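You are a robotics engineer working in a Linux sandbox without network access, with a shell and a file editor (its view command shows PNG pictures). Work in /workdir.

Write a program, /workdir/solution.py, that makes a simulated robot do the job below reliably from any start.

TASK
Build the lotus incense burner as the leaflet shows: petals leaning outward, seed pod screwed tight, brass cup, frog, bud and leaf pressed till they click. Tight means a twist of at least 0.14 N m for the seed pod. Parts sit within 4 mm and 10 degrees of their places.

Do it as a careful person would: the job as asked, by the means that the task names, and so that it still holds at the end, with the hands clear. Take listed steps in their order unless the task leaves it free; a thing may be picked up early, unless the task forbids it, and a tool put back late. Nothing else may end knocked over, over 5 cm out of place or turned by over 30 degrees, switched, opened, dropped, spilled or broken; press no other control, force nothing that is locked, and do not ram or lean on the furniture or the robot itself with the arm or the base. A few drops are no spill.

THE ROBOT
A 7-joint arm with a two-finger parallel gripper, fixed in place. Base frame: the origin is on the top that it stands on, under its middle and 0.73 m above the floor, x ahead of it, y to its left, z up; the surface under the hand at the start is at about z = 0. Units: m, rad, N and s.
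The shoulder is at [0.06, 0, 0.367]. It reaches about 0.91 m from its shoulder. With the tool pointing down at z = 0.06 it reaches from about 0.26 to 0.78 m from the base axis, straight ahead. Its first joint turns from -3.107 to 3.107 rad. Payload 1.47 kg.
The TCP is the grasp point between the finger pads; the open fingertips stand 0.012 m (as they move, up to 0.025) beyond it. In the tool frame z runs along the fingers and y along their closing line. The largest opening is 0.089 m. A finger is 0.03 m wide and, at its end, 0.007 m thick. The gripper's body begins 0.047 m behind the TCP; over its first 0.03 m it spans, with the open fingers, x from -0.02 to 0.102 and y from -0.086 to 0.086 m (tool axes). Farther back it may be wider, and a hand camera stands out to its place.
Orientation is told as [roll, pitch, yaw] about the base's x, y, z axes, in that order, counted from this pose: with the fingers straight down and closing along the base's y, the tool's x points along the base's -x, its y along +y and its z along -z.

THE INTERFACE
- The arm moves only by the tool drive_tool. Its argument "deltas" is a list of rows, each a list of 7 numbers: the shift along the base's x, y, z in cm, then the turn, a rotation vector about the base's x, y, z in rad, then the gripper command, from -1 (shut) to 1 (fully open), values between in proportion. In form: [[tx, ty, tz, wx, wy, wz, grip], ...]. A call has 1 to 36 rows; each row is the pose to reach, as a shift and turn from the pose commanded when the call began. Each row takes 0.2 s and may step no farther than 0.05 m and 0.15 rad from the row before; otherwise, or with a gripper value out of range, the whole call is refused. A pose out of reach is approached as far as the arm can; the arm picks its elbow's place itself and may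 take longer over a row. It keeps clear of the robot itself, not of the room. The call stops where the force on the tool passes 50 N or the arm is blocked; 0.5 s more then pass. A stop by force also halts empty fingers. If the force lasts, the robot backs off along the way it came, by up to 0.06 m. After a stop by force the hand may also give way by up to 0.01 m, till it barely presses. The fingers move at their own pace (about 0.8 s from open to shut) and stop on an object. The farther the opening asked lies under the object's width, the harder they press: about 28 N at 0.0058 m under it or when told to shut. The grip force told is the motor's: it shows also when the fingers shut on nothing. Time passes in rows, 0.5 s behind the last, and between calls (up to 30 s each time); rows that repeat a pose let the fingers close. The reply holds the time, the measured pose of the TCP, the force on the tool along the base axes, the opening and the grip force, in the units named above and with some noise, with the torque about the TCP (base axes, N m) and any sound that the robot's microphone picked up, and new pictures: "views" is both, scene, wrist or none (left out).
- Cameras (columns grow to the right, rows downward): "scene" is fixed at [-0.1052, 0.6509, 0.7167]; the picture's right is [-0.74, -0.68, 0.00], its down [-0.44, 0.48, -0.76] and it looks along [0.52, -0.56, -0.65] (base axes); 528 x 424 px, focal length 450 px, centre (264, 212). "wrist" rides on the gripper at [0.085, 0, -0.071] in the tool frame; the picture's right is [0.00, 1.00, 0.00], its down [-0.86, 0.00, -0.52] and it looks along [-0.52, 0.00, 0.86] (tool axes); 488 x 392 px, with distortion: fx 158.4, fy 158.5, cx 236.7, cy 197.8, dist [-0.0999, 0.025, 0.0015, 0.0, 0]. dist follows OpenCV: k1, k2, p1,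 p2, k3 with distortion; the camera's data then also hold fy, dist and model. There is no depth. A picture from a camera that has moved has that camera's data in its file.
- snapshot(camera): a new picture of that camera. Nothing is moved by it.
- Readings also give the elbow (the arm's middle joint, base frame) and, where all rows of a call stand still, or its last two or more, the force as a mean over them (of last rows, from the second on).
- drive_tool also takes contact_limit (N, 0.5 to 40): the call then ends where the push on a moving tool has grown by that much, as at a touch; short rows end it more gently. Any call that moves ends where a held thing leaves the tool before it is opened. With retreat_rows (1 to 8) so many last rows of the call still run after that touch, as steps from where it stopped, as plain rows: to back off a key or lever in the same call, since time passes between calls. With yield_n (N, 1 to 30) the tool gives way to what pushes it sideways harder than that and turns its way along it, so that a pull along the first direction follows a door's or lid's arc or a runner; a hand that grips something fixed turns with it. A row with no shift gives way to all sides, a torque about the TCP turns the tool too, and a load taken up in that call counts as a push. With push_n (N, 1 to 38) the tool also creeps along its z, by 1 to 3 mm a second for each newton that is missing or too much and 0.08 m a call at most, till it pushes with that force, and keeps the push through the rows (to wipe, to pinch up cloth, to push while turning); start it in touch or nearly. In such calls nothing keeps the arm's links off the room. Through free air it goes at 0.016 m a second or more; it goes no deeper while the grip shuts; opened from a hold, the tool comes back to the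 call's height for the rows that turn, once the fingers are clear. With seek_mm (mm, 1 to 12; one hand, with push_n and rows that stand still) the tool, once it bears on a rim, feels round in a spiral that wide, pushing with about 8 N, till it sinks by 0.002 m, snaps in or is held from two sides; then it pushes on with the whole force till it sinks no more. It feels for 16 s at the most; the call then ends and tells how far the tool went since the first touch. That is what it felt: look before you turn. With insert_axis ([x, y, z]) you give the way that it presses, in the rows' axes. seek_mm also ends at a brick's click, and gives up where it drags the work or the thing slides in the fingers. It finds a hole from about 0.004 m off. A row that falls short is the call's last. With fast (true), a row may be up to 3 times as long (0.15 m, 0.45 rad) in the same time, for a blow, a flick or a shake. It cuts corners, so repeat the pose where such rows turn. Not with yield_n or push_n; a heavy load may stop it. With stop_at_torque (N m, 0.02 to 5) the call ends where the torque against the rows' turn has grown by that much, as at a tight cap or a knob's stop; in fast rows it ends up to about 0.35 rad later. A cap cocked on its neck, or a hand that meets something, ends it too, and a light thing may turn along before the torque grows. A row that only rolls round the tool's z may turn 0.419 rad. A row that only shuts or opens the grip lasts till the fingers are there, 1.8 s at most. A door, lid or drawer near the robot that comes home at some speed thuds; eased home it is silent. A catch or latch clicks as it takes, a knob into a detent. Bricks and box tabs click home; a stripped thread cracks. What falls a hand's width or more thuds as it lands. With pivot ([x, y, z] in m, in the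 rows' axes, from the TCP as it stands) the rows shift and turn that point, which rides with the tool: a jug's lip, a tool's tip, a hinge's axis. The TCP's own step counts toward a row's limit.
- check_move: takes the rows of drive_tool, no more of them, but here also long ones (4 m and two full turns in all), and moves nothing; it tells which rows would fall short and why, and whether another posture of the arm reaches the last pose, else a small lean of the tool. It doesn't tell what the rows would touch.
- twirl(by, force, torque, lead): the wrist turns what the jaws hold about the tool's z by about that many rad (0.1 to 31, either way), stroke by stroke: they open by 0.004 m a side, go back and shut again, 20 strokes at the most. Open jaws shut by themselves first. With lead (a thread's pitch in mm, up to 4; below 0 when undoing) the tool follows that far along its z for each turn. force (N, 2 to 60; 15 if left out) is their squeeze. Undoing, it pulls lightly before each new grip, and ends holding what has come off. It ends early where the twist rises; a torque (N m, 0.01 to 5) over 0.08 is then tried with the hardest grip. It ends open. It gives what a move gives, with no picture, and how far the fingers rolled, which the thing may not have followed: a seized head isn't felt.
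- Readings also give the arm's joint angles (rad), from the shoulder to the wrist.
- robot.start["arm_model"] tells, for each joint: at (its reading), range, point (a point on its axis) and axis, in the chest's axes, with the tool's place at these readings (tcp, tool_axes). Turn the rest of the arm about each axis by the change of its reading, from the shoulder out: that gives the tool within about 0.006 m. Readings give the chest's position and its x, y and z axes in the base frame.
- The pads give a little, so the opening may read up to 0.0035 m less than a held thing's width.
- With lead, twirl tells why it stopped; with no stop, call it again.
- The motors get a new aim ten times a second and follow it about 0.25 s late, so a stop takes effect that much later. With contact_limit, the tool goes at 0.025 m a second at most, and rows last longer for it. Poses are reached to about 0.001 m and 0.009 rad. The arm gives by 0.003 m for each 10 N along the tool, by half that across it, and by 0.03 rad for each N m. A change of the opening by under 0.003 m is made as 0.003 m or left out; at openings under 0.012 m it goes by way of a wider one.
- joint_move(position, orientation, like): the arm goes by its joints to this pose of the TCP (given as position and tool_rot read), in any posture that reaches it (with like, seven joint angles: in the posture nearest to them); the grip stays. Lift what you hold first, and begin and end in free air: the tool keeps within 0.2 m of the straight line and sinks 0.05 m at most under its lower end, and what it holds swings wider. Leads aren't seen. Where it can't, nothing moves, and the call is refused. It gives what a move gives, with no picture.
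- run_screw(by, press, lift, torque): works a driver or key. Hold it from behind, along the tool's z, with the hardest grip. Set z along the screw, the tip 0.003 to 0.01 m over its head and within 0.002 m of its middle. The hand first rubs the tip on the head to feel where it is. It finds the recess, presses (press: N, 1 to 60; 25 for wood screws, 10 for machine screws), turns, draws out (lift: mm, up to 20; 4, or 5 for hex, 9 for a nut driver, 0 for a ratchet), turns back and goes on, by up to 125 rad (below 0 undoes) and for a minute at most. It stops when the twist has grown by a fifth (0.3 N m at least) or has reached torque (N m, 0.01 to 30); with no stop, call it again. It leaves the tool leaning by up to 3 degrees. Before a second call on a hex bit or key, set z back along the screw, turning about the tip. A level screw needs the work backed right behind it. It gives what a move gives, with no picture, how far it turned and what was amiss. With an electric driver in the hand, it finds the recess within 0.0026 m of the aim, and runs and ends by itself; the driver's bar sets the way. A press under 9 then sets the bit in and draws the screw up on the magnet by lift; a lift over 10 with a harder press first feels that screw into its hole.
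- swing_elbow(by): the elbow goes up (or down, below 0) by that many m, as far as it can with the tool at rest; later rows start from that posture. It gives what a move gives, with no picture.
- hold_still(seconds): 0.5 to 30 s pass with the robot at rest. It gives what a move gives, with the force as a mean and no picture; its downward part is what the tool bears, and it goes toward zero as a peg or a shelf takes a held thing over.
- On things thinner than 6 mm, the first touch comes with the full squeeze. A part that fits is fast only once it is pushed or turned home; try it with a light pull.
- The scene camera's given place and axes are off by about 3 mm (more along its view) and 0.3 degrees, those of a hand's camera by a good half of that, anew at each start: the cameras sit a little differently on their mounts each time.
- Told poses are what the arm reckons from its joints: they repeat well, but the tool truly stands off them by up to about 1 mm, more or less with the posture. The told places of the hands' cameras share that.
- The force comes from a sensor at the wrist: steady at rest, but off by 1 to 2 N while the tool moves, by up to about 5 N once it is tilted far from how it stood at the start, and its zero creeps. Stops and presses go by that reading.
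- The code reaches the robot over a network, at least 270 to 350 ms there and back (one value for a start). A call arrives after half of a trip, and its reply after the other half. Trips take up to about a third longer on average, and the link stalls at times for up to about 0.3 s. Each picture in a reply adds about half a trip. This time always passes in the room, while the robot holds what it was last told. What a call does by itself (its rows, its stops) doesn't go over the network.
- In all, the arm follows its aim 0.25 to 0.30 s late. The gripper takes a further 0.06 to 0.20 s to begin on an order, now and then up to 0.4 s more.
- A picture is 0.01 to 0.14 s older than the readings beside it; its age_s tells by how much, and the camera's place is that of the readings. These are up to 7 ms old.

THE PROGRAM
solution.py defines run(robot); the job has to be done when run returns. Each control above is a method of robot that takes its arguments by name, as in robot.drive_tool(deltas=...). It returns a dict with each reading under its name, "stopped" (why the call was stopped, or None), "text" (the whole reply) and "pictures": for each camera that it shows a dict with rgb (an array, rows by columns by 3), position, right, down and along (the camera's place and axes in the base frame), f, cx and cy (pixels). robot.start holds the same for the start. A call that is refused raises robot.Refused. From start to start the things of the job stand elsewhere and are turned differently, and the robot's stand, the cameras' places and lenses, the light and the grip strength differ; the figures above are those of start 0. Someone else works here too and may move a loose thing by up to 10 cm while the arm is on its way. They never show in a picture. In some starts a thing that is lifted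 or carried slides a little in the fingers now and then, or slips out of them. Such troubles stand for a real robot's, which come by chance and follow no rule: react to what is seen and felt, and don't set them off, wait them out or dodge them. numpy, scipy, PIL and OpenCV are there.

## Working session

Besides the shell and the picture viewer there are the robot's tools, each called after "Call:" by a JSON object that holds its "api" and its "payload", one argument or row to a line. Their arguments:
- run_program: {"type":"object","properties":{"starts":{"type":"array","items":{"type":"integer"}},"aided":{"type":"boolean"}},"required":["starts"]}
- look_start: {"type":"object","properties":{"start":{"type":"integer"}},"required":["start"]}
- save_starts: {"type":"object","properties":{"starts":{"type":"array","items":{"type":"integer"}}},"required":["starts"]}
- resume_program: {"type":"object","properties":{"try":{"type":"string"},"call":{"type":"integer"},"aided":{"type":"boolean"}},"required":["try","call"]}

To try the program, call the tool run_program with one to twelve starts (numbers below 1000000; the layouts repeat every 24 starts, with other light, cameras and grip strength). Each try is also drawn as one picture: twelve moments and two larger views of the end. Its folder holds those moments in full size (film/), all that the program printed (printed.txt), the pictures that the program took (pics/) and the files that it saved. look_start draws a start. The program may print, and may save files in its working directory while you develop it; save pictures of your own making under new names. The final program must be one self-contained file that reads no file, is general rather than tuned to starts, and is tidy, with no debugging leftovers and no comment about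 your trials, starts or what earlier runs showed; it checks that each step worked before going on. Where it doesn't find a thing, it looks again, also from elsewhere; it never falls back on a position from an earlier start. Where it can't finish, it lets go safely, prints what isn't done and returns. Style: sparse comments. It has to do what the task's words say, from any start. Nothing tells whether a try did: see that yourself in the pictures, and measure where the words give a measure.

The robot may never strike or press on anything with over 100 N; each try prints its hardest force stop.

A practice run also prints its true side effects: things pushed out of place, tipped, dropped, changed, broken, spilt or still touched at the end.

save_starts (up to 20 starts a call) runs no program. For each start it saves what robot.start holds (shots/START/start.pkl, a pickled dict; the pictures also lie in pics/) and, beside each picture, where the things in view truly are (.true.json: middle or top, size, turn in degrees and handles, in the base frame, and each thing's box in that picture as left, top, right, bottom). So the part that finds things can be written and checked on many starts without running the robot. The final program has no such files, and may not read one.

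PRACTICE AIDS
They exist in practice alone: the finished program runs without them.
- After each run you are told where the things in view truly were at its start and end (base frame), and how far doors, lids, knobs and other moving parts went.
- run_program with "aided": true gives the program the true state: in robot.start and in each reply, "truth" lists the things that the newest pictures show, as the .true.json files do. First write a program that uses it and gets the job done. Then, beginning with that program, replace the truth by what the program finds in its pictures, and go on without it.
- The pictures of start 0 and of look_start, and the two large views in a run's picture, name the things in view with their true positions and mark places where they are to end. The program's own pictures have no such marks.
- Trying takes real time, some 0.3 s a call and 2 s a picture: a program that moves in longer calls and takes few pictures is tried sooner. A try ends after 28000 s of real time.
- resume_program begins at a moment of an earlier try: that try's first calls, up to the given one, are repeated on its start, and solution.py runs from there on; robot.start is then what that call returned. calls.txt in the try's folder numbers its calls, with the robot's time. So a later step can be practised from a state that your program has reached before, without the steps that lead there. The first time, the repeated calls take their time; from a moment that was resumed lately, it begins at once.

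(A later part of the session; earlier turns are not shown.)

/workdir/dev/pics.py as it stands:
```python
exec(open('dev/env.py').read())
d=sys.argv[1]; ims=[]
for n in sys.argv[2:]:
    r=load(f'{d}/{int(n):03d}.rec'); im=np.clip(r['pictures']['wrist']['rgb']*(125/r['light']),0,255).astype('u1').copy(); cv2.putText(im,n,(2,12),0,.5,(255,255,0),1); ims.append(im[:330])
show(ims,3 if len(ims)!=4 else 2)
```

```bash
cd /workdir; export OMP_NUM_THREADS=1; sed -n 276,292p runs/031_start84/log.txt | cut -c1-190; sed -n 848,858p runs/031_start84/calls.txt | tr '\n' ';'; grep -h "stops so far" runs/031_start{79,85}/log.txt | cut -c1-160; grep -n -B4 -A1 "stopped on its" runs/031_start86/log.txt | cut -c1-130; python dev/pics.py runs/031_start84 342 343 344 | tail -2
```

```text
   #337 h17.8 2.6,-3.7 r -0.3,0.3 s88 f91/104 F -1,1,2 L3
   #338 h19.6 2.3,-3.5 r -0.3,0.4 s86 f91/106 F -1,2,1 
   #339 h17.7 -1.5,0.7 r -0.3,0.3 s87 f91/110 F -1,2,2 L3
   #340 h19.3 -1.0,1.2 r -0.3,0.3 s86 f88/112 F -1,2,1 
   #341 h17.8 -3.7,-0.5 r 0.4,-0.3 s88 f92/114 F -1,2,3 L3
   #342 h19.6 -3.9,-0.2 r 0.3,-0.2 s86 f92/115 F -1,2,1 
! #342 c848 advance the leaf does not go in
  replan 3.0 rack 400,413,3 t0 y5 lean None 58 pad 2,1,14  out 2s
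     the wrist leant on something, up to 28 N stops so far: 1, the hardest at 143 N stopped: the force on the tool passed its limit at 143 N (the readings are from after the stop); the comma
! #343 c853 advance the arm was stopped on its way
     stops so far: 1, the hardest at 143 N
  replan 3.2 rack 377,-236,3 t0 y0 lean None 59 pad 2,1,14  out 2s
     stops so far: 1, the hardest at 143 N
     stops so far: 1, the hardest at 143 N
   #345 h79.5 0.4,0.0 r -0.0,0.1 s81 f88/190 F -2,1,0 
     stops so far: 1, the hardest at 143 N
   #346 h39.7 0.9,-0.5 r -0.2,-0.0 s80 f91/179 F -2,1,0 
848 1879.9 s drive_tool;849 1882.9 s drive_tool;850 1883.9 s drive_tool;851 1888.1 s joint_move;852 1890.0 s joint_move;853 1891.0 s drive_tool;854 1895.3 s joint_move;855 1896.3 s drive_tool;856 1896.8 s check_move;857 1899.6 s drive_tool;858 1901.9 s drive_tool;     stops so far: 1, the hardest at 50 N
     stops so far: 1, the hardest at 50 N
     stops so far: 1, the hardest at 50 N
     stops so far: 1, the hardest at 50 N
     stops so far: 1, the hardest at 50 N
     stops so far: 1, the hardest at 50 N
     stops so far: 1, the hardest at 50 N
     stops so far: 1, the hardest at 50 N
     stops so far: 1, the hardest at 50 N
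     stops so far: 1, the hardest at 50 N
     stops so far: 1, the hardest at 50 N
     stops so far: 1, the hardest at 50 N
     stops so far: 1, the hardest at 50 N
     stops so far: 1, the hardest at 50 N
     stops so far: 1, the hardest at 50 N
     stops so far: 1, the hardest at 50 N
     stops so far: 1, the hardest at 50 N
     stops so far: 1, the hardest at 50 N
     stops so far: 1, the hardest at 50 N
     stops so far: 1, the hardest at 50 N
     stops so far: 1, the hardest at 50 N
     stops so far: 1, the hardest at 50 N
     stops so far: 1, the hardest at 50 N
     stops so far: 1, the hardest at 50 N
     stops so far: 1, the hardest at 50 N
     stops so far: 1, the hardest at 50 N
     stops so far: 1, the hardest at 50 N
     stops so far: 1, the hardest at 50 N
     stops so far: 1, the hardest at 50 N
     stops so far: 1, the hardest at 50 N
     stops so far: 1, the hardest at 50 N
     stops so far: 1, the hardest at 50 N
     stops so far: 1, the hardest at 50 N
     stops so far: 1, the hardest at 50 N
     stops so far: 1, the hardest at 50 N
     stops so far: 1, the hardest at 50 N
     stops so far: 1, the hardest at 50 N
     stops so far: 1, the hardest at 50 N
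     stops so far: 1, the hardest at 50 N
     stops so far: 1, the hardest at 50 N
     stops so far: 1, the hardest at 50 N
     stops so far: 1, the hardest at 50 N
     stops so far: 1, the hardest at 50 N
     stops so far: 1, the hardest at 50 N
     stops so far: 1, the hardest at 50 N
     stops so far: 1, the hardest at 50 N
     stops so far: 1, the hardest at 50 N
     stops so far: 1, the hardest at 50 N
     stops so far: 1, the hardest at 50 N
     stops so far: 1, the hardest at 50 N
     stops so far: 1, the hardest at 50 N
     stops so far: 1, the hardest at 50 N
     stops so far: 1, the hardest at 50 N
     stops so far: 1, the hardest at 50 N
     stops so far: 1, the hardest at 50 N
     stops so far: 1, the hardest at 50 N
     stops so far: 1, the hardest at 50 N
     stops so far: 1, the hardest at 50 N
     stops so far: 1, the hardest at 50 N
     stops so far: 1, the hardest at 50 N
     stops so far: 1, the hardest at 50 N
     stops so far: 1, the hardest at 50 N
     stops so far: 1, the hardest at 50 N
     stops so far: 1, the hardest at 50 N
     stops so far: 2, the hardest at 50 N
     stops so far: 2, the hardest at 50 N
     stops so far: 2, the hardest at 50 N
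     stops so far: 2, the hardest at 50 N
     stops so far: 2, the hardest at 50 N
     stops so far: 2, the hardest at 50 N
     stops so far: 2, the hardest at 50 N
     stops so far: 2, the hardest at 50 N
     stops so far: 2, the hardest at 50 N
     stops so far: 2, the hardest at 50 N
     stops so far: 2, the hardest at 50 N
     stops so far: 2, the hardest at 50 N
     stops so far: 2, the hardest at 50 N
     stops so far: 2, the hardest at 50 N
     stops so far: 2, the hardest at 50 N
     stops so far: 2, the hardest at 50 N
     stops so far: 2, the hardest at 50 N
     stops so far: 2, the hardest at 50 N
     stops so far: 2, the hardest at 50 N
     stops so far: 2, the hardest at 50 N
     stops so far: 2, the hardest at 50 N
     stops so far: 2, the hardest at 50 N
     stops so far: 2, the hardest at 50 N
     stops so far: 2, the hardest at 50 N
     stops so far: 2, the hardest at 50 N
     stops so far: 2, the hardest at 50 N
     stops so far: 2, the hardest at 50 N
     stops so far: 2, the hardest at 50 N
     stops so far: 2, the hardest at 50 N
     stops so far: 2, the hardest at 50 N
     stops so far: 2, the hardest at 50 N
     stops so far: 2, the hardest at 50 N
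     stops so far: 2, the hardest at 50 N
     stops so far: 2, the hardest at 50 N
     stops so far: 2, the hardest at 50 N
     stops so far: 2, the hardest at 50 N
     stops so far: 2, the hardest at 50 N
     stops so far: 2, the hardest at 50 N
     stops so far: 2, the hardest at 50 N
     stops so far: 2, the hardest at 50 N
     stops so far: 2, the hardest at 50 N
     stops so far: 2, the hardest at 50 N
     stops so far: 2, the hardest at 50 N
     stops so far: 2, the hardest at 50 N
     stops so far: 2, the hardest at 50 N
     stops so far: 2, the hardest at 50 N
     stops so far: 2, the hardest at 50 N
     stops so far: 2, the hardest at 50 N
     stops so far: 2, the hardest at 50 N
     stops so far: 2, the hardest at 50 N
     stops so far: 2, the hardest at 50 N
     stops so far: 2, the hardest at 50 N
     stops so far: 2, the hardest at 50 N
     stops so far: 2, the hardest at 50 N
     stops so far: 2, the hardest at 50 N
     stops so far: 2, the hardest at 50 N
     stops so far: 2, the hardest at 50 N
     stops so far: 2, the hardest at 50 N
     stops so far: 2, the hardest at 50 N
     stops so far: 2, the hardest at 50 N
     stops so far: 2, the hardest at 50 N
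     stops so far: 2, the hardest at 50 N
     stops so far: 2, the hardest at 50 N
     stops so far: 2, the hardest at 50 N
     stops so far: 2, the hardest at 50 N
     stops so far: 2, the hardest at 50 N
     stops so far: 2, the hardest at 50 N
     stops so far: 2, the hardest at 50 N
     stops so far: 2, the hardest at 50 N
     stops so far: 2, the hardest at 50 N
     stops so far: 2, the hardest at 50 N
     stops so far: 2, the hardest at 50 N
     stops so far: 2, the hardest at 50 N
     stops so far: 2, the hardest at 50 N
     stops so far: 2, the hardest at 50 N
     stops so far: 2, the hardest at 50 N
     stops so far: 2, the hardest at 50 N
     stops so far: 2, the hardest at 50 N
     stops so far: 2, the hardest at 50 N
     stops so far: 2, the hardest at 50 N
     stops so far: 2, the hardest at 50 N
     stops so far: 2, the hardest at 50 N
     stops so far: 2, the hardest at 50 N
     stops so far: 2, the hardest at 50 N
     stops so far: 2, the hardest at 50 N
     stops so far: 2, the hardest at 50 N
     stops so far: 2, the hardest at 50 N
     stops so far: 2, the hardest at 50 N
     stops so far: 2, the hardest at 50 N
     stops so far: 2, the hardest at 50 N
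     stops so far: 2, the hardest at 50 N
     stops so far: 2, the hardest at 50 N
     stops so far: 2, the hardest at 50 N
     stops so far: 2, the hardest at 50 N
     stops so far: 2, the hardest at 50 N
     stops so far: 2, the hardest at 50 N
     stops so far: 2, the hardest at 50 N
     stops so far: 2, the hardest at 50 N
     stops so far: 2, the hardest at 50 N
     stops so far: 2, the hardest at 50 N
     stops so far: 2, the hardest at 50 N
     stops so far: 2, the hardest at 50 N
     stops so far: 2, the hardest at 50 N
     stops so far: 2, the hardest at 50 N
     stops so far: 2, the hardest at 50 N
     stops so far: 2, the hardest at 50 N
     stops so far: 2, the hardest at 50 N
     stops so far: 2, the hardest at 50 N
     stops so far: 2, the hardest at 50 N
     stops so far: 2, the hardest at 50 N
     stops so far: 2, the hardest at 50 N
     stops so far: 2, the hardest at 50 N
     stops so far: 2, the hardest at 50 N
     stops so far: 2, the hardest at 50 N
     stops so far: 2, the hardest at 50 N
     stops so far: 2, the hardest at 50 N
     stops so far: 2, the hardest at 50 N
     stops so far: 2, the hardest at 50 N
     stops so far: 2, the hardest at 50 N
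     stops so far: 2, the hardest at 50 N
     stops so far: 2, the hardest at 50 N
     stops so far: 2, the hardest at 50 N
     stops so far: 2, the hardest at 50 N
     stops so far: 2, the hardest at 50 N
     stops so far: 2, the hardest at 50 N
     stops so far: 2, the hardest at 50 N
     stops so far: 2, the hardest at 50 N
     stops so far: 2, the hardest at 50 N
     stops so far: 2, the hardest at 50 N
     stops so far: 2, the hardest at 50 N
     stops so far: 2, the hardest at 50 N
     stops so far: 2, the hardest at 50 N
     stops so far: 2, the hardest at 50 N
     stops so far: 2, the hardest at 50 N
     stops so far: 2, the hardest at 50 N
     stops so far: 2, the hardest at 50 N
     stops so far: 2, the hardest at 50 N
     stops so far: 2, the hardest at 50 N
     stops so far: 2, the hardest at 50 N
     stops so far: 2, the hardest at 50 N
     stops so far: 2, the hardest at 50 N
     stops so far: 2, the hardest at 50 N
     stops so far: 2, the hardest at 50 N
     stops so far: 2, the hardest at 50 N
     stops so far: 2, the hardest at 50 N
     stops so far: 2, the hardest at 50 N
     stops so far: 2, the hardest at 50 N
     stops so far: 2, the hardest at 50 N
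     stops so far: 2, the hardest at 50 N
     stops so far: 2, the hardest at 50 N
     stops so far: 2, the hardest at 50 N
     stops so far: 2, the hardest at 50 N
     stops so far: 2, the hardest at 50 N
     stops so far: 2, the hardest at 50 N
     stops so far: 2, the hardest at 50 N
     stops so far: 2, the hardest at 50 N
     stops so far: 2, the hardest at 50 N
     stops so far: 2, the hardest at 50 N
     stops so far: 2, the hardest at 50 N
     stops so far: 2, the hardest at 50 N
     stops so far: 2, the hardest at 50 N
     stops so far: 2, the hardest at 50 N
     stops so far: 2, the hardest at 50 N
     stops so far: 2, the hardest at 50 N
     stops so far: 2, the hardest at 50 N
     stops so far: 2, the hardest at 50 N
     stops so far: 2, the hardest at 50 N
     stops so far: 2, the hardest at 50 N
     stops so far: 2, the hardest at 50 N
     stops so far: 2, the hardest at 50 N
     stops so far: 2, the hardest at 50 N
     stops so far: 2, the hardest at 50 N
     stops so far: 2, the hardest at 50 N
     stops so far: 2, the hardest at 50 N
     stops so far: 2, the hardest at 50 N
     stops so far: 2, the hardest at 50 N
     stops so far: 2, the hardest at 50 N
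     stops so far: 2, the hardest at 50 N
     stops so far: 2, the hardest at 50 N
     stops so far: 2, the hardest at 50 N
     stops so far: 2, the hardest at 50 N
     stops so far: 2, the hardest at 50 N
     stops so far: 2, the hardest at 50 N
     stops so far: 2, the hardest at 50 N
     stops so far: 2, the hardest at 50 N
     stops so far: 2, the hardest at 50 N
     stops so far: 2, the hardest at 50 N
     stops so far: 2, the hardest at 50 N
     stops so far: 2, the hardest at 50 N
     stops so far: 2, the hardest at 50 N
     stops so far: 2, the hardest at 50 N
     stops so far: 2, the hardest at 50 N
     stops so far: 2, the hardest at 50 N
     stops so far: 2, the hardest at 50 N
     stops so far: 2, the hardest at 50 N
     stops so far: 2, the hardest at 50 N
     stops so far: 2, the hardest at 50 N
     stops so far: 2, the hardest at 50 N
     stops so far: 2, the hardest at 50 N
     stops so far: 2, the hardest at 50 N
     stops so far: 2, the hardest at 50 N
     stops so far: 2, the hardest at 50 N
     stops so far: 2, the hardest at 50 N
     stops so far: 2, the hardest at 50 N
     stops so far: 2, the hardest at 50 N
     stops so far: 2, the hardest at 50 N
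     stops so far: 2, the hardest at 50 N
     stops so far: 2, the hardest at 50 N
     stops so far: 2, the hardest at 50 N
     stops so far: 2, the hardest at 50 N
     stops so far: 2, the hardest at 50 N
     stops so far: 2, the hardest at 50 N
     stops so far: 2, the hardest at 50 N
     stops so far: 2, the hardest at 50 N
     stops so far: 2, the hardest at 50 N
     stops so far: 2, the hardest at 50 N
     stops so far: 2, the hardest at 50 N
     stops so far: 2, the hardest at 50 N
     stops so far: 2, the hardest at 50 N
     stops so far: 2, the hardest at 50 N
     stops so far: 2, the hardest at 50 N
     stops so far: 2, the hardest at 50 N
     stops so far: 2, the hardest at 50 N
     stops so far: 2, the hardest at 50 N
     stops so far: 2, the hardest at 50 N
     stops so far: 2, the hardest at 50 N
     stops so far: 2, the hardest at 50 N
     stops so far: 2, the hardest at 50 N
     stops so far: 2, the hardest at 50 N
     stops so far: 2, the hardest at 50 N
     stops so far: 2, the hardest at 50 N
     stops so far: 2, the hardest at 50 N
     stops so far: 2, the hardest at 50 N
     stops so far: 2, the hardest at 50 N
     stops so far: 2, the hardest at 50 N
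     stops so far: 2, the hardest at 50 N
     stops so far: 2, the hardest at 50 N
     stops so far: 2, the hardest at 50 N
     stops so far: 1, the hardest at 50 N
     stops so far: 1, the hardest at 50 N
     stops so far: 1, the hardest at 50 N
     stops so far: 1, the hardest at 50 N
     stops so far: 1, the hardest at 50 N
     stops so far: 1, the hardest at 50 N
     stops so far: 1, the hardest at 50 N
     stops so far: 1, the hardest at 50 N
     stops so far: 1, the hardest at 50 N
     stops so far: 1, the hardest at 50 N
     stops so far: 1, the hardest at 50 N
     stops so far: 1, the hardest at 50 N
     stops so far: 1, the hardest at 50 N
     stops so far: 1, the hardest at 50 N
     stops so far: 1, the hardest at 50 N
     stops so far: 1, the hardest at 50 N
     stops so far: 1, the hardest at 50 N
     stops so far: 1, the hardest at 50 N
     stops so far: 1, the hardest at 50 N
     stops so far: 1, the hardest at 50 N
     stops so far: 1, the hardest at 50 N
     stops so far: 1, the hardest at 50 N
     stops so far: 1, the hardest at 50 N
     stops so far: 1, the hardest at 50 N
< truncated lines 344-481 >
     stops so far: 2, the hardest at 50 N
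     stops so far: 2, the hardest at 50 N
     stops so far: 2, the hardest at 50 N
     stops so far: 2, the hardest at 50 N
     stops so far: 2, the hardest at 50 N
     stops so far: 2, the hardest at 50 N
     stops so far: 2, the hardest at 50 N
     stops so far: 2, the hardest at 50 N
     stops so far: 2, the hardest at 50 N
     stops so far: 2, the hardest at 50 N
     stops so far: 2, the hardest at 50 N
     stops so far: 2, the hardest at 50 N
     stops so far: 2, the hardest at 50 N
     stops so far: 2, the hardest at 50 N
     stops so far: 2, the hardest at 50 N
     stops so far: 2, the hardest at 50 N
     stops so far: 2, the hardest at 50 N
     stops so far: 2, the hardest at 50 N
     stops so far: 2, the hardest at 50 N
     stops so far: 2, the hardest at 50 N
     stops so far: 2, the hardest at 50 N
     stops so far: 2, the hardest at 50 N
     stops so far: 2, the hardest at 50 N
     stops so far: 2, the hardest at 50 N
     stops so far: 2, the hardest at 50 N
     stops so far: 2, the hardest at 50 N
     stops so far: 2, the hardest at 50 N
     stops so far: 2, the hardest at 50 N
     stops so far: 2, the hardest at 50 N
     stops so far: 2, the hardest at 50 N
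     stops so far: 2, the hardest at 50 N
     stops so far: 2, the hardest at 50 N
     stops so far: 2, the hardest at 50 N
     stops so far: 2, the hardest at 50 N
     stops so far: 2, the hardest at 50 N
     stops so far: 2, the hardest at 50 N
     stops so far: 2, the hardest at 50 N
     stops so far: 2, the hardest at 50 N
     stops so far: 2, the hardest at 50 N
     stops so far: 2, the hardest at 50 N
     stops so far: 2, the hardest at 50 N
     stops so far: 2, the hardest at 50 N
     stops so far: 2, the hardest at 50 N
     stops so far: 2, the hardest at 50 N
     stops so far: 2, the hardest at 50 N
     stops so far: 2, the hardest at 50 N
     stops so far: 2, the hardest at 50 N
     stops so far: 2, the hardest at 50 N
     stops so far: 2, the hardest at 50 N
     stops so far: 2, the hardest at 50 N
     stops so far: 2, the hardest at 50 N
     stops so far: 2, the hardest at 50 N
     stops so far: 2, the hardest at 50 N
     stops so far: 2, the hardest at 50 N
     stops so far: 2, the hardest at 50 N
     stops so far: 2, the hardest at 50 N
     stops so far: 2, the hardest at 50 N
     stops so far: 2, the hardest at 50 N
     stops so far: 2, the hardest at 50 N
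     stops so far: 2, the hardest at 50 N
     stops so far: 2, the hardest at 50 N
     stops so far: 3, the hardest at 50 N
     stops so far: 3, the hardest at 50 N
     stops so far: 3, the hardest at 50 N
     stops so far: 3, the hardest at 50 N
     stops so far: 3, the hardest at 50 N
     stops so far: 3, the hardest at 50 N
     stops so far: 3, the hardest at 50 N
     stops so far: 3, the hardest at 50 N
     stops so far: 3, the hardest at 50 N
     stops so far: 3, the hardest at 50 N
     stops so far: 3, the hardest at 50 N
     stops so far: 3, the hardest at 50 N
     stops so far: 3, the hardest at 50 N
     stops so far: 3, the hardest at 50 N
     stops so far: 3, the hardest at 50 N
     stops so far: 3, the hardest at 50 N
     stops so far: 3, the hardest at 50 N
     stops so far: 3, the hardest at 50 N
     stops so far: 3, the hardest at 50 N
     stops so far: 3, the hardest at 50 N
     stops so far: 3, the hardest at 50 N
     stops so far: 3, the hardest at 50 N
     stops so far: 3, the hardest at 50 N
     stops so far: 3, the hardest at 50 N
     stops so far: 4, the hardest at 50 N
     stops so far: 4, the hardest at 50 N
     stops so far: 4, the hardest at 50 N
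     stops so far: 4, the hardest at 50 N
     stops so far: 4, the hardest at 50 N
     stops so far: 4, the hardest at 50 N
     stops so far: 4, the hardest at 50 N
     stops so far: 4, the hardest at 50 N
     stops so far: 4, the hardest at 50 N
     stops so far: 4, the hardest at 50 N
     stops so far: 4, the hardest at 50 N
     stops so far: 4, the hardest at 50 N
     stops so far: 4, the hardest at 50 N
     stops so far: 4, the hardest at 50 N
     stops so far: 4, the hardest at 50 N
     stops so far: 4, the hardest at 50 N
     stops so far: 4, the hardest at 50 N
     stops so far: 4, the hardest at 50 N
     stops so far: 4, the hardest at 50 N
     stops so far: 4, the hardest at 50 N
     stops so far: 4, the hardest at 50 N
     stops so far: 4, the hardest at 50 N
     stops so far: 4, the hardest at 50 N
     stops so far: 4, the hardest at 50 N
     stops so far: 4, the hardest at 50 N
     stops so far: 4, the hardest at 50 N
     stops so far: 4, the hardest at 50 N
     stops so far: 4, the hardest at 50 N
     stops so far: 4, the hardest at 50 N
     stops so far: 4, the hardest at 50 N
     stops so far: 4, the hardest at 50 N
     stops so far: 4, the hardest at 50 N
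     stops so far: 4, the hardest at 50 N
     stops so far: 4, the hardest at 50 N
     stops so far: 4, the hardest at 50 N
     stops so far: 4, the hardest at 50 N
     stops so far: 4, the hardest at 50 N
     stops so far: 4, the hardest at 50 N
     stops so far: 4, the hardest at 50 N
     stops so far: 4, the hardest at 50 N
     stops so far: 4, the hardest at 50 N
     stops so far: 4, the hardest at 50 N
     stops so far: 4, the hardest at 50 N
     stops so far: 4, the hardest at 50 N
     stops so far: 4, the hardest at 50 N
     stops so far: 4, the hardest at 50 N
     stops so far: 4, the hardest at 50 N
     stops so far: 4, the hardest at 50 N
     stops so far: 4, the hardest at 50 N
     stops so far: 4, the hardest at 50 N
     stops so far: 4, the hardest at 50 N
     stops so far: 4, the hardest at 50 N
     stops so far: 4, the hardest at 50 N
     stops so far: 4, the hardest at 50 N
     stops so far: 4, the hardest at 50 N
     stops so far: 4, the hardest at 50 N
     stops so far: 4, the hardest at 50 N
     stops so far: 4, the hardest at 50 N
     stops so far: 4, the hardest at 50 N
     stops so far: 4, the hardest at 50 N
     stops so far: 4, the hardest at 50 N
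     stops so far: 4, the hardest at 50 N
     stops so far: 4, the hardest at 50 N
     stops so far: 4, the hardest at 50 N
     stops so far: 4, the hardest at 50 N
     stops so far: 4, the hardest at 50 N
     stops so far: 4, the hardest at 50 N
     stops so far: 4, the hardest at 50 N
     stops so far: 4, the hardest at 50 N
     stops so far: 4, the hardest at 50 N
     stops so far: 4, the hardest at 50 N
     stops so far: 4, the hardest at 50 N
     stops so far: 4, the hardest at 50 N
     stops so far: 4, the hardest at 50 N
     stops so far: 4, the hardest at 50 N
     stops so far: 4, the hardest at 50 N
     stops so far: 4, the hardest at 50 N
     stops so far: 4, the hardest at 50 N
     stops so far: 4, the hardest at 50 N
     stops so far: 4, the hardest at 50 N
     stops so far: 4, the hardest at 50 N
     stops so far: 4, the hardest at 50 N
     stops so far: 4, the hardest at 50 N
     stops so far: 4, the hardest at 50 N
     stops so far: 4, the hardest at 50 N
     stops so far: 4, the hardest at 50 N
     stops so far: 4, the hardest at 50 N
     stops so far: 4, the hardest at 50 N
     stops so far: 4, the hardest at 50 N
     stops so far: 4, the hardest at 50 N
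     stops so far: 4, the hardest at 50 N
     stops so far: 4, the hardest at 50 N
     stops so far: 4, the hardest at 50 N
     stops so far: 4, the hardest at 50 N
     stops so far: 4, the hardest at 50 N
     stops so far: 4, the hardest at 50 N
     stops so far: 4, the hardest at 50 N
     stops so far: 4, the hardest at 50 N
     stops so far: 4, the hardest at 50 N
     stops so far: 4, the hardest at 50 N
     stops so far: 4, the hardest at 50 N
     stops so far: 4, the hardest at 50 N
     stops so far: 4, the hardest at 50 N
     stops so far: 4, the hardest at 50 N
     stops so far: 4, the hardest at 50 N
     stops so far: 4, the hardest at 50 N
     stops so far: 4, the hardest at 50 N
     stops so far: 4, the hardest at 50 N
     stops so far: 4, the hardest at 50 N
     stops so far: 4, the hardest at 50 N
     stops so far: 4, the hardest at 50 N
     stops so far: 4, the hardest at 50 N
     stops so far: 4, the hardest at 50 N
     stops so far: 4, the hardest at 50 N
     stops so far: 4, the hardest at 50 N
     stops so far: 4, the hardest at 50 N
     stops so far: 4, the hardest at 50 N
     stops so far: 4, the hardest at 50 N
     stops so far: 4, the hardest at 50 N
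     stops so far: 4, the hardest at 50 N
     stops so far: 4, the hardest at 50 N
     stops so far: 4, the hardest at 50 N
     stops so far: 4, the hardest at 50 N
     stops so far: 4, the hardest at 50 N
     stops so far: 4, the hardest at 50 N
     stops so far: 4, the hardest at 50 N
     stops so far: 4, the hardest at 50 N
     stops so far: 4, the hardest at 50 N
     stops so far: 4, the hardest at 50 N
     stops so far: 4, the hardest at 50 N
     stops so far: 4, the hardest at 50 N
     stops so far: 4, the hardest at 50 N
     stops so far: 4, the hardest at 50 N
     stops so far: 4, the hardest at 50 N
     stops so far: 4, the hardest at 50 N
     stops so far: 4, the hardest at 50 N
     stops so far: 4, the hardest at 50 N
     stops so far: 4, the hardest at 50 N
     stops so far: 4, the hardest at 50 N
     stops so far: 4, the hardest at 50 N
     stops so far: 4, the hardest at 50 N
     stops so far: 4, the hardest at 50 N
     stops so far: 4, the hardest at 50 N
     stops so far: 4, the hardest at 50 N
     stops so far: 4, the hardest at 50 N
     stops so far: 4, the hardest at 50 N
     stops so far: 4, the hardest at 50 N
     stops so far: 4, the hardest at 50 N
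     stops so far: 4, the hardest at 50 N
     stops so far: 4, the hardest at 50 N
     stops so far: 4, the hardest at 50 N
     stops so far: 4, the hardest at 50 N
     stops so far: 4, the hardest at 50 N
     stops so far: 4, the hardest at 50 N
     stops so far: 4, the hardest at 50 N
     stops so far: 4, the hardest at 50 N
     stops so far: 4, the hardest at 50 N
     stops so far: 4, the hardest at 50 N
     stops so far: 4, the hardest at 50 N
     stops so far: 4, the hardest at 50 N
     stops so far: 4, the hardest at 50 N
     stops so far: 4, the hardest at 50 N
     stops so far: 4, the hardest at 50 N
     stops so far: 4, the hardest at 50 N
     stops so far: 4, the hardest at 50 N
     stops so far: 4, the hardest at 50 N
     stops so far: 4, the hardest at 50 N
     stops so far: 4, the hardest at 50 N
     stops so far: 4, the hardest at 50 N
     stops so far: 4, the hardest at 50 N
     stops so far: 4, the hardest at 50 N
     stops so far: 4, the hardest at 50 N
     stops so far: 4, the hardest at 50 N
     stops so far: 4, the hardest at 50 N
     stops so far: 4, the hardest at 50 N
     stops so far: 4, the hardest at 50 N
     stops so far: 4, the hardest at 50 N
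     stops so far: 4, the hardest at 50 N
     stops so far: 4, the hardest at 50 N
     stops so far: 4, the hardest at 50 N
     stops so far: 4, the hardest at 50 N
     stops so far: 4, the hardest at 50 N
     stops so far: 4, the hardest at 50 N
     stops so far: 4, the hardest at 50 N
     stops so far: 4, the hardest at 50 N
     stops so far: 4, the hardest at 50 N
     stops so far: 4, the hardest at 50 N
     stops so far: 4, the hardest at 50 N
     stops so far: 4, the hardest at 50 N
     stops so far: 4, the hardest at 50 N
     stops so far: 4, the hardest at 50 N
     stops so far: 4, the hardest at 50 N
     stops so far: 4, the hardest at 50 N
     stops so far: 4, the hardest at 50 N
     stops so far: 4, the hardest at 50 N
     stops so far: 4, the hardest at 50 N
     stops so far: 4, the hardest at 50 N
     stops so far: 4, the hardest at 50 N
     stops so far: 4, the hardest at 50 N
     stops so far: 4, the hardest at 50 N
     stops so far: 4, the hardest at 50 N
     stops so far: 4, the hardest at 50 N
     stops so far: 4, the hardest at 50 N
     stops so far: 4, the hardest at 50 N
     stops so far: 4, the hardest at 50 N
     stops so far: 4, the hardest at 50 N
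     stops so far: 4, the hardest at 50 N
     stops so far: 4, the hardest at 50 N
     stops so far: 4, the hardest at 50 N
     stops so far: 4, the hardest at 50 N
     stops so far: 4, the hardest at 50 N
     stops so far: 4, the hardest at 50 N
     stops so far: 4, the hardest at 50 N
     stops so far: 4, the hardest at 50 N
     stops so far: 4, the hardest at 50 N
     stops so far: 4, the hardest at 50 N
     stops so far: 4, the hardest at 50 N
     stops so far: 4, the hardest at 50 N
     stops so far: 4, the hardest at 50 N
     stops so far: 4, the hardest at 50 N
     stops so far: 4, the hardest at 50 N
     stops so far: 4, the hardest at 50 N
     stops so far: 4, the hardest at 50 N
     stops so far: 4, the hardest at 50 N
     stops so far: 4, the hardest at 50 N
     stops so far: 4, the hardest at 50 N
     stops so far: 4, the hardest at 50 N
     stops so far: 4, the hardest at 50 N
     stops so far: 4, the hardest at 50 N
     stops so far: 4, the hardest at 50 N
     stops so far: 4, the hardest at 50 N
     stops so far: 4, the hardest at 50 N
     stops so far: 4, the hardest at 50 N
     stops so far: 4, the hardest at 50 N
     stops so far: 4, the hardest at 50 N
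     stops so far: 4, the hardest at 50 N
     stops so far: 4, the hardest at 50 N
     stops so far: 4, the hardest at 50 N
     stops so far: 4, the hardest at 50 N
     stops so far: 4, the hardest at 50 N
     stops so far: 4, the hardest at 50 N
     stops so far: 4, the hardest at 50 N
     stops so far: 4, the hardest at 50 N
     stops so far: 4, the hardest at 50 N
     stops so far: 4, the hardest at 50 N
     stops so far: 4, the hardest at 50 N
     stops so far: 4, the hardest at 50 N
     stops so far: 4, the hardest at 50 N
     stops so far: 4, the hardest at 50 N
     stops so far: 4, the hardest at 50 N
     stops so far: 4, the hardest at 50 N
     stops so far: 4, the hardest at 50 N
     stops so far: 4, the hardest at 50 N
     stops so far: 4, the hardest at 50 N
     stops so far: 4, the hardest at 50 N
     stops so far: 4, the hardest at 50 N
     stops so far: 4, the hardest at 50 N
     stops so far: 4, the hardest at 50 N
     stops so far: 4, the hardest at 50 N
     stops so far: 4, the hardest at 50 N
     stops so far: 4, the hardest at 50 N
108-  refused 297,-180,291 > 254,-151,130 q -273,55,169,284,267,-10,249
109-  refused 287,-171,201 > 254,-151,130 q -273,55,169,284,267,-10,249
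110-  refused 274,-161,163 > 254,-151,130 q -273,55,169,284,267,-10,249
111-     out of reach, approached as far as the arm can: row 2 (row 2: the arm would meet the robot's body; short by 0.011 m and 0
112:! #149 c404 advance the arm was stopped on its way
113-  seated #151 s0.92 m0.84/0.95 0.1,0.3,0.9 r 0.6,0.9,-0.0
```

View /workdir/view/a.png

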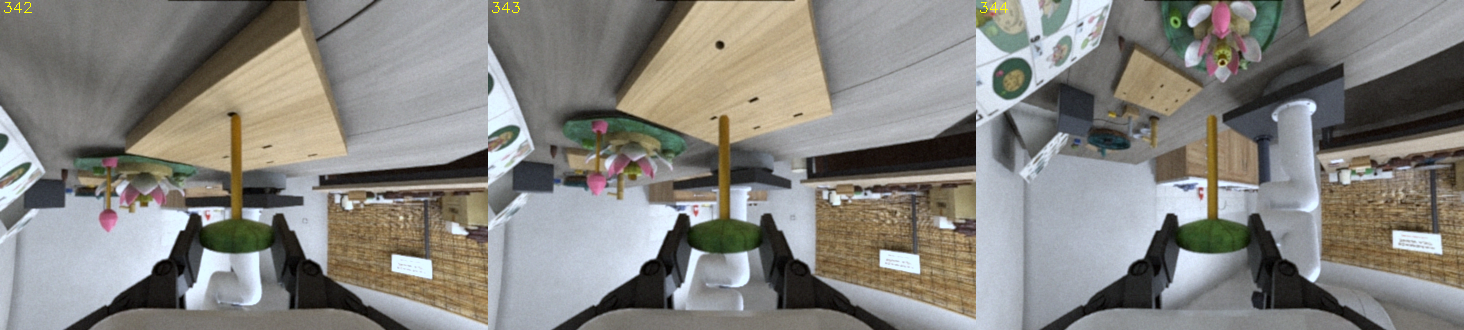

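```bash
cd /workdir; wc -l src/*.py; ls runs | tail -15; nproc; free -g
```

```text
   101 src/10_geom.py
   116 src/20_shapes.py
   110 src/25_parts.py
   304 src/30_view.py
    84 src/40_chain.py
   288 src/50_hand.py
   288 src/60_world.py
    55 src/65_clutter.py
   299 src/70_plan.py
   166 src/75_scout.py
   338 src/80_skills.py
   173 src/90_run.py
  2322 total
030_start73
030_start74
030_start75
030_start76
030_start77
031_start78
031_start79
031_start80
031_start81
031_start82
031_start83
031_start84
031_start85
031_start86
031_start87
2
               total        used        free      shared  buff/cache   available
Mem:               3           0           3           0           0           3
Swap:              0           0           0
```

```bash
cd /workdir; cat src/90_run.py
```

```text
# ---------------------------------------------------------------- the job

TWIST = 0.19
# Kind, seats in the dish, depth of the fit, greatest lean of the hand, what makes it fast.
STEPS = ((POD, [shift(0, 0, 41 * MM)], 14, 10, Worker.screw),
         (CUP, [shift(0, 0, 76.5 * MM)], 6.3, 25, Worker.press),
         (PINK_PETAL, PINK_SEATS, 13, 70, None),
         (WHITE_PETAL, WHITE_SEATS, 13, 70, None),
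         (FROG, [shift(np.multiply((*PEG, 12), MM)) @ yawed(np.pi)], 8, 33, Worker.press),
         (BUD, [shift(np.multiply((*PINK_SOCKET, 10.5), MM))], 14.5, 45, Worker.press),
         (LEAF, [shift(np.multiply((*GREEN_SOCKET, 10.5), MM))], 14.5, 45, Worker.press),
         (CONE, [shift(0, 0, 88 * MM)], 7.5, 33, None))


def is_sunk(T, firmly):
    return T[2, 3] < (5 if firmly else 3) * MM


class Step:
    """One step of the leaflet; sites are the seats that are still empty, clicks those heard before it."""

    def __init__(self, dish, clicks, kind, seats, depth, lean, fasten):
        self.kind, self.clicks, self.lean, self.fasten = kind, clicks, lean * DEG, fasten
        self.sites = [Site(dish, seat, depth * MM) for seat in seats]
        self.grips = [Grips(kind, *hold) for hold in kind.holds]
        self.patience, self.has_searched = 20 + 8 * len(seats), False
        self.loose = {POD: 7, CUP: 4.6, FROG: 4.5, BUD: 8, LEAF: 8}.get(kind, 3.5) * MM

    def is_in(self, T, firmly):
        """Whether a held part, at that pose against its site after a light or firm push, may be let go."""
        return T[2, 3] < (self.loose if firmly or self.kind is POD else 2.8 * MM)

    def site_at(self, T):
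        """The empty site at which a part in that pose sits, or is ready to be made fast."""
        for site in self.sites:
            off = inv(site.T) @ T
            if (norm(off[:2, 3]) < 2.5 * MM and -3 * MM < off[2, 3] < self.loose + bool(self.fasten) * MM
                    and tilt_of(off) < (18 if self.fasten else 8) * DEG
                    and (self.kind.round or abs(heading(off[:3, 0])) < 9 * DEG)):
                return site
        return None


class Job(Worker):
    def choose(self, step):
        """The handiest part for the step."""
        world = self.world
        if len(world.loose(step.kind)) < (1 if step.has_searched else len(step.sites)):
            try:
                self.scout.search_for(step.kind)
            except Setback:
                step.has_searched, step.patience = True, step.patience - 6
                raise

        def rank(part):
            is_in_way = norm((part.heart - world.dish.T[:3, 3]) * LEVEL) < 0.12
            return (not step.site_at(part.T), part.troubles - 2 * is_in_way, part.merit < 0.6, tilt_of(part.T) > 0.2,
                    -part.merit)
        return min(world.loose(step.kind), key=rank)

    def take(self, step):
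        """Picks up a part and returns the plan for it, unless it has to be freed first or is at its site already."""
        part, other, self.disturbed = self.choose(step), self.disturbed, None
        if other is not part and other in self.world.loose():
            self.scout.inspect(other)
            return None
        part.troubles += 1
        views = self.scout.inspect(part)
        planner, site = Planner(self.scout.clutter, step, part, self.hand.q), step.site_at(part.T)
        if site and (part.troubles % 4 or step.kind is POD):
            if step.fasten and self.hand.clicks == step.clicks:
                step.fasten(self, planner, views)
            return self.tick(step, part, site)
        plan = planner.plan()
        if plan is None or plan.cost > 9:
            if any(other.troubles < part.troubles for other in self.world.loose(step.kind)):
                return None
            drag = (plan is None or plan.cost > 20) and tilt_of(part.T) > 0.2 and planner.drag()
            if drag:
                self.tool = drag[0]
                return self.drag(part, views, *drag)
        if plan is None:
            raise Setback(f'no grip on the {part.kind.name}')
        self.tool = plan.take[0]
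        self.pick(part, plan, views)
        is_as_planned = norm(np.cross(self.held.in_tool[:3, 1], (0, 1, 0))) < 0.1 or part.kind.spins
        return plan if is_as_planned and not self.is_loosely_held() else None

    def tick(self, step, part, site):
        part.site, part.left_at, part.T = site, None, site.T
        step.sites.remove(site)

    def advance(self, step):
        """Takes one part one move on toward the dish."""
        world, scout, self.tool = self.world, self.scout, None
        if self.held:
            self.see_held(scout.picture())
            held, planner = self.held, Planner(scout.clutter, step, self.held.part, self.hand.q)
            plan = planner.replan(held.grips, held.in_tool, held.failures > 1 or self.is_loosely_held())
            if plan is None:
                return self.put_aside(step)
        else:
            plan = self.take(step)
            if plan is None:
                return
        part, site, self.tool = self.held.part, plan.site, plan.leave[0]
        self.bring(site, *plan.leave)
        if site.fixture is None:
            part.troubles -= 1
            return self.lay_down(self.steer(site.T))
        final = site.fixture is world.dish
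        self.insert(site, step.is_in if final else is_sunk)
        part.T = part.T if final and step.fasten else site.T
        part.left_at, part.troubles = site, 0 if final else part.troubles - 1
        view = self.let_go((4.5 if final else 8) * MM)
        if not final:
            part.site = site
        elif not step.fasten:
            scout.see_fixture(site.fixture, [view], True)
            seen = scout.measure(part, site, [view], part)
            if seen.support > 0.45 and step.site_at(seen.T) is site:
                self.tick(step, part, site)

    def put_aside(self, step):
        """Sets the held part down on a free spot, whichever way up it is."""
        hand, held, scout = self.hand, self.held, self.scout
        space = scout.clutter.space(held.part)
        spots = Planner(scout.clutter, step, held.part, hand.q).spots(3)
        T = (shift(spots)[..., None, :, :] @ yawed(np.arange(0, 360, 30) * DEG)).reshape(-1, 4, 4) @ frame(TOOL_DOWN, (0, 0, 0))
        T = shift((max(hand.load[:, 2].max(), fingertip(hand.width)) + 0.08) * UP) @ T
        q, cost = space.postures(T, hand.q)
        hand.travel(T[cost.argmin()], q[cost.argmin()], space)
        self.lay_down(shift(-0.08 * UP) @ hand.aim)

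    def recover(self):
        """Gets the hand clear, and looks for a part that has slipped out."""
        hand, held = self.hand, self.held
        hand.aim = hand.at
        if self.has_slipped():
            place, self.held, hand.load = put(hand.at @ held.in_tool, held.part.kind.heart), None, np.zeros((0, 3))
            self.world.parts.remove(held.part)
            hand.move(shift(0.05 * UP) @ hand.aim @ shift(0, 0, -0.02), 0.04)
            return self.scout.search_for(held.part.kind, place)
        self.world.snags += [] if self.tool is None else [self.tool]
        if hand.at[2, 3] < 0.2:
            hand.move(hand.aim @ shift(0, 0, 0 if held else -0.03), 0.03)
            hand.move(shift(0.06 * UP) @ hand.aim, 0.03)

    def build(self):
        self.scout.survey()
        for row in STEPS:
            step = Step(self.world.dish, self.hand.clicks, *row)
            while step.sites:
                step.patience -= 1
                if step.patience < 0:
                    if self.held:
                        with suppress(Setback):
                            self.put_aside(step)
                    raise Setback(f'the {step.kind.name} and the steps after it')
                try:
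                    self.advance(step)
                except Setback as setback:
                    print(f'{step.kind.name}: {setback}')
                    with suppress(Setback):
                        self.recover()
        self.hand.move(shift(0.06 * UP) @ self.hand.aim)


def run(robot):
    try:
        Job(robot).build()
    except Setback as setback:
        print(f'Not done: {setback}.')
```

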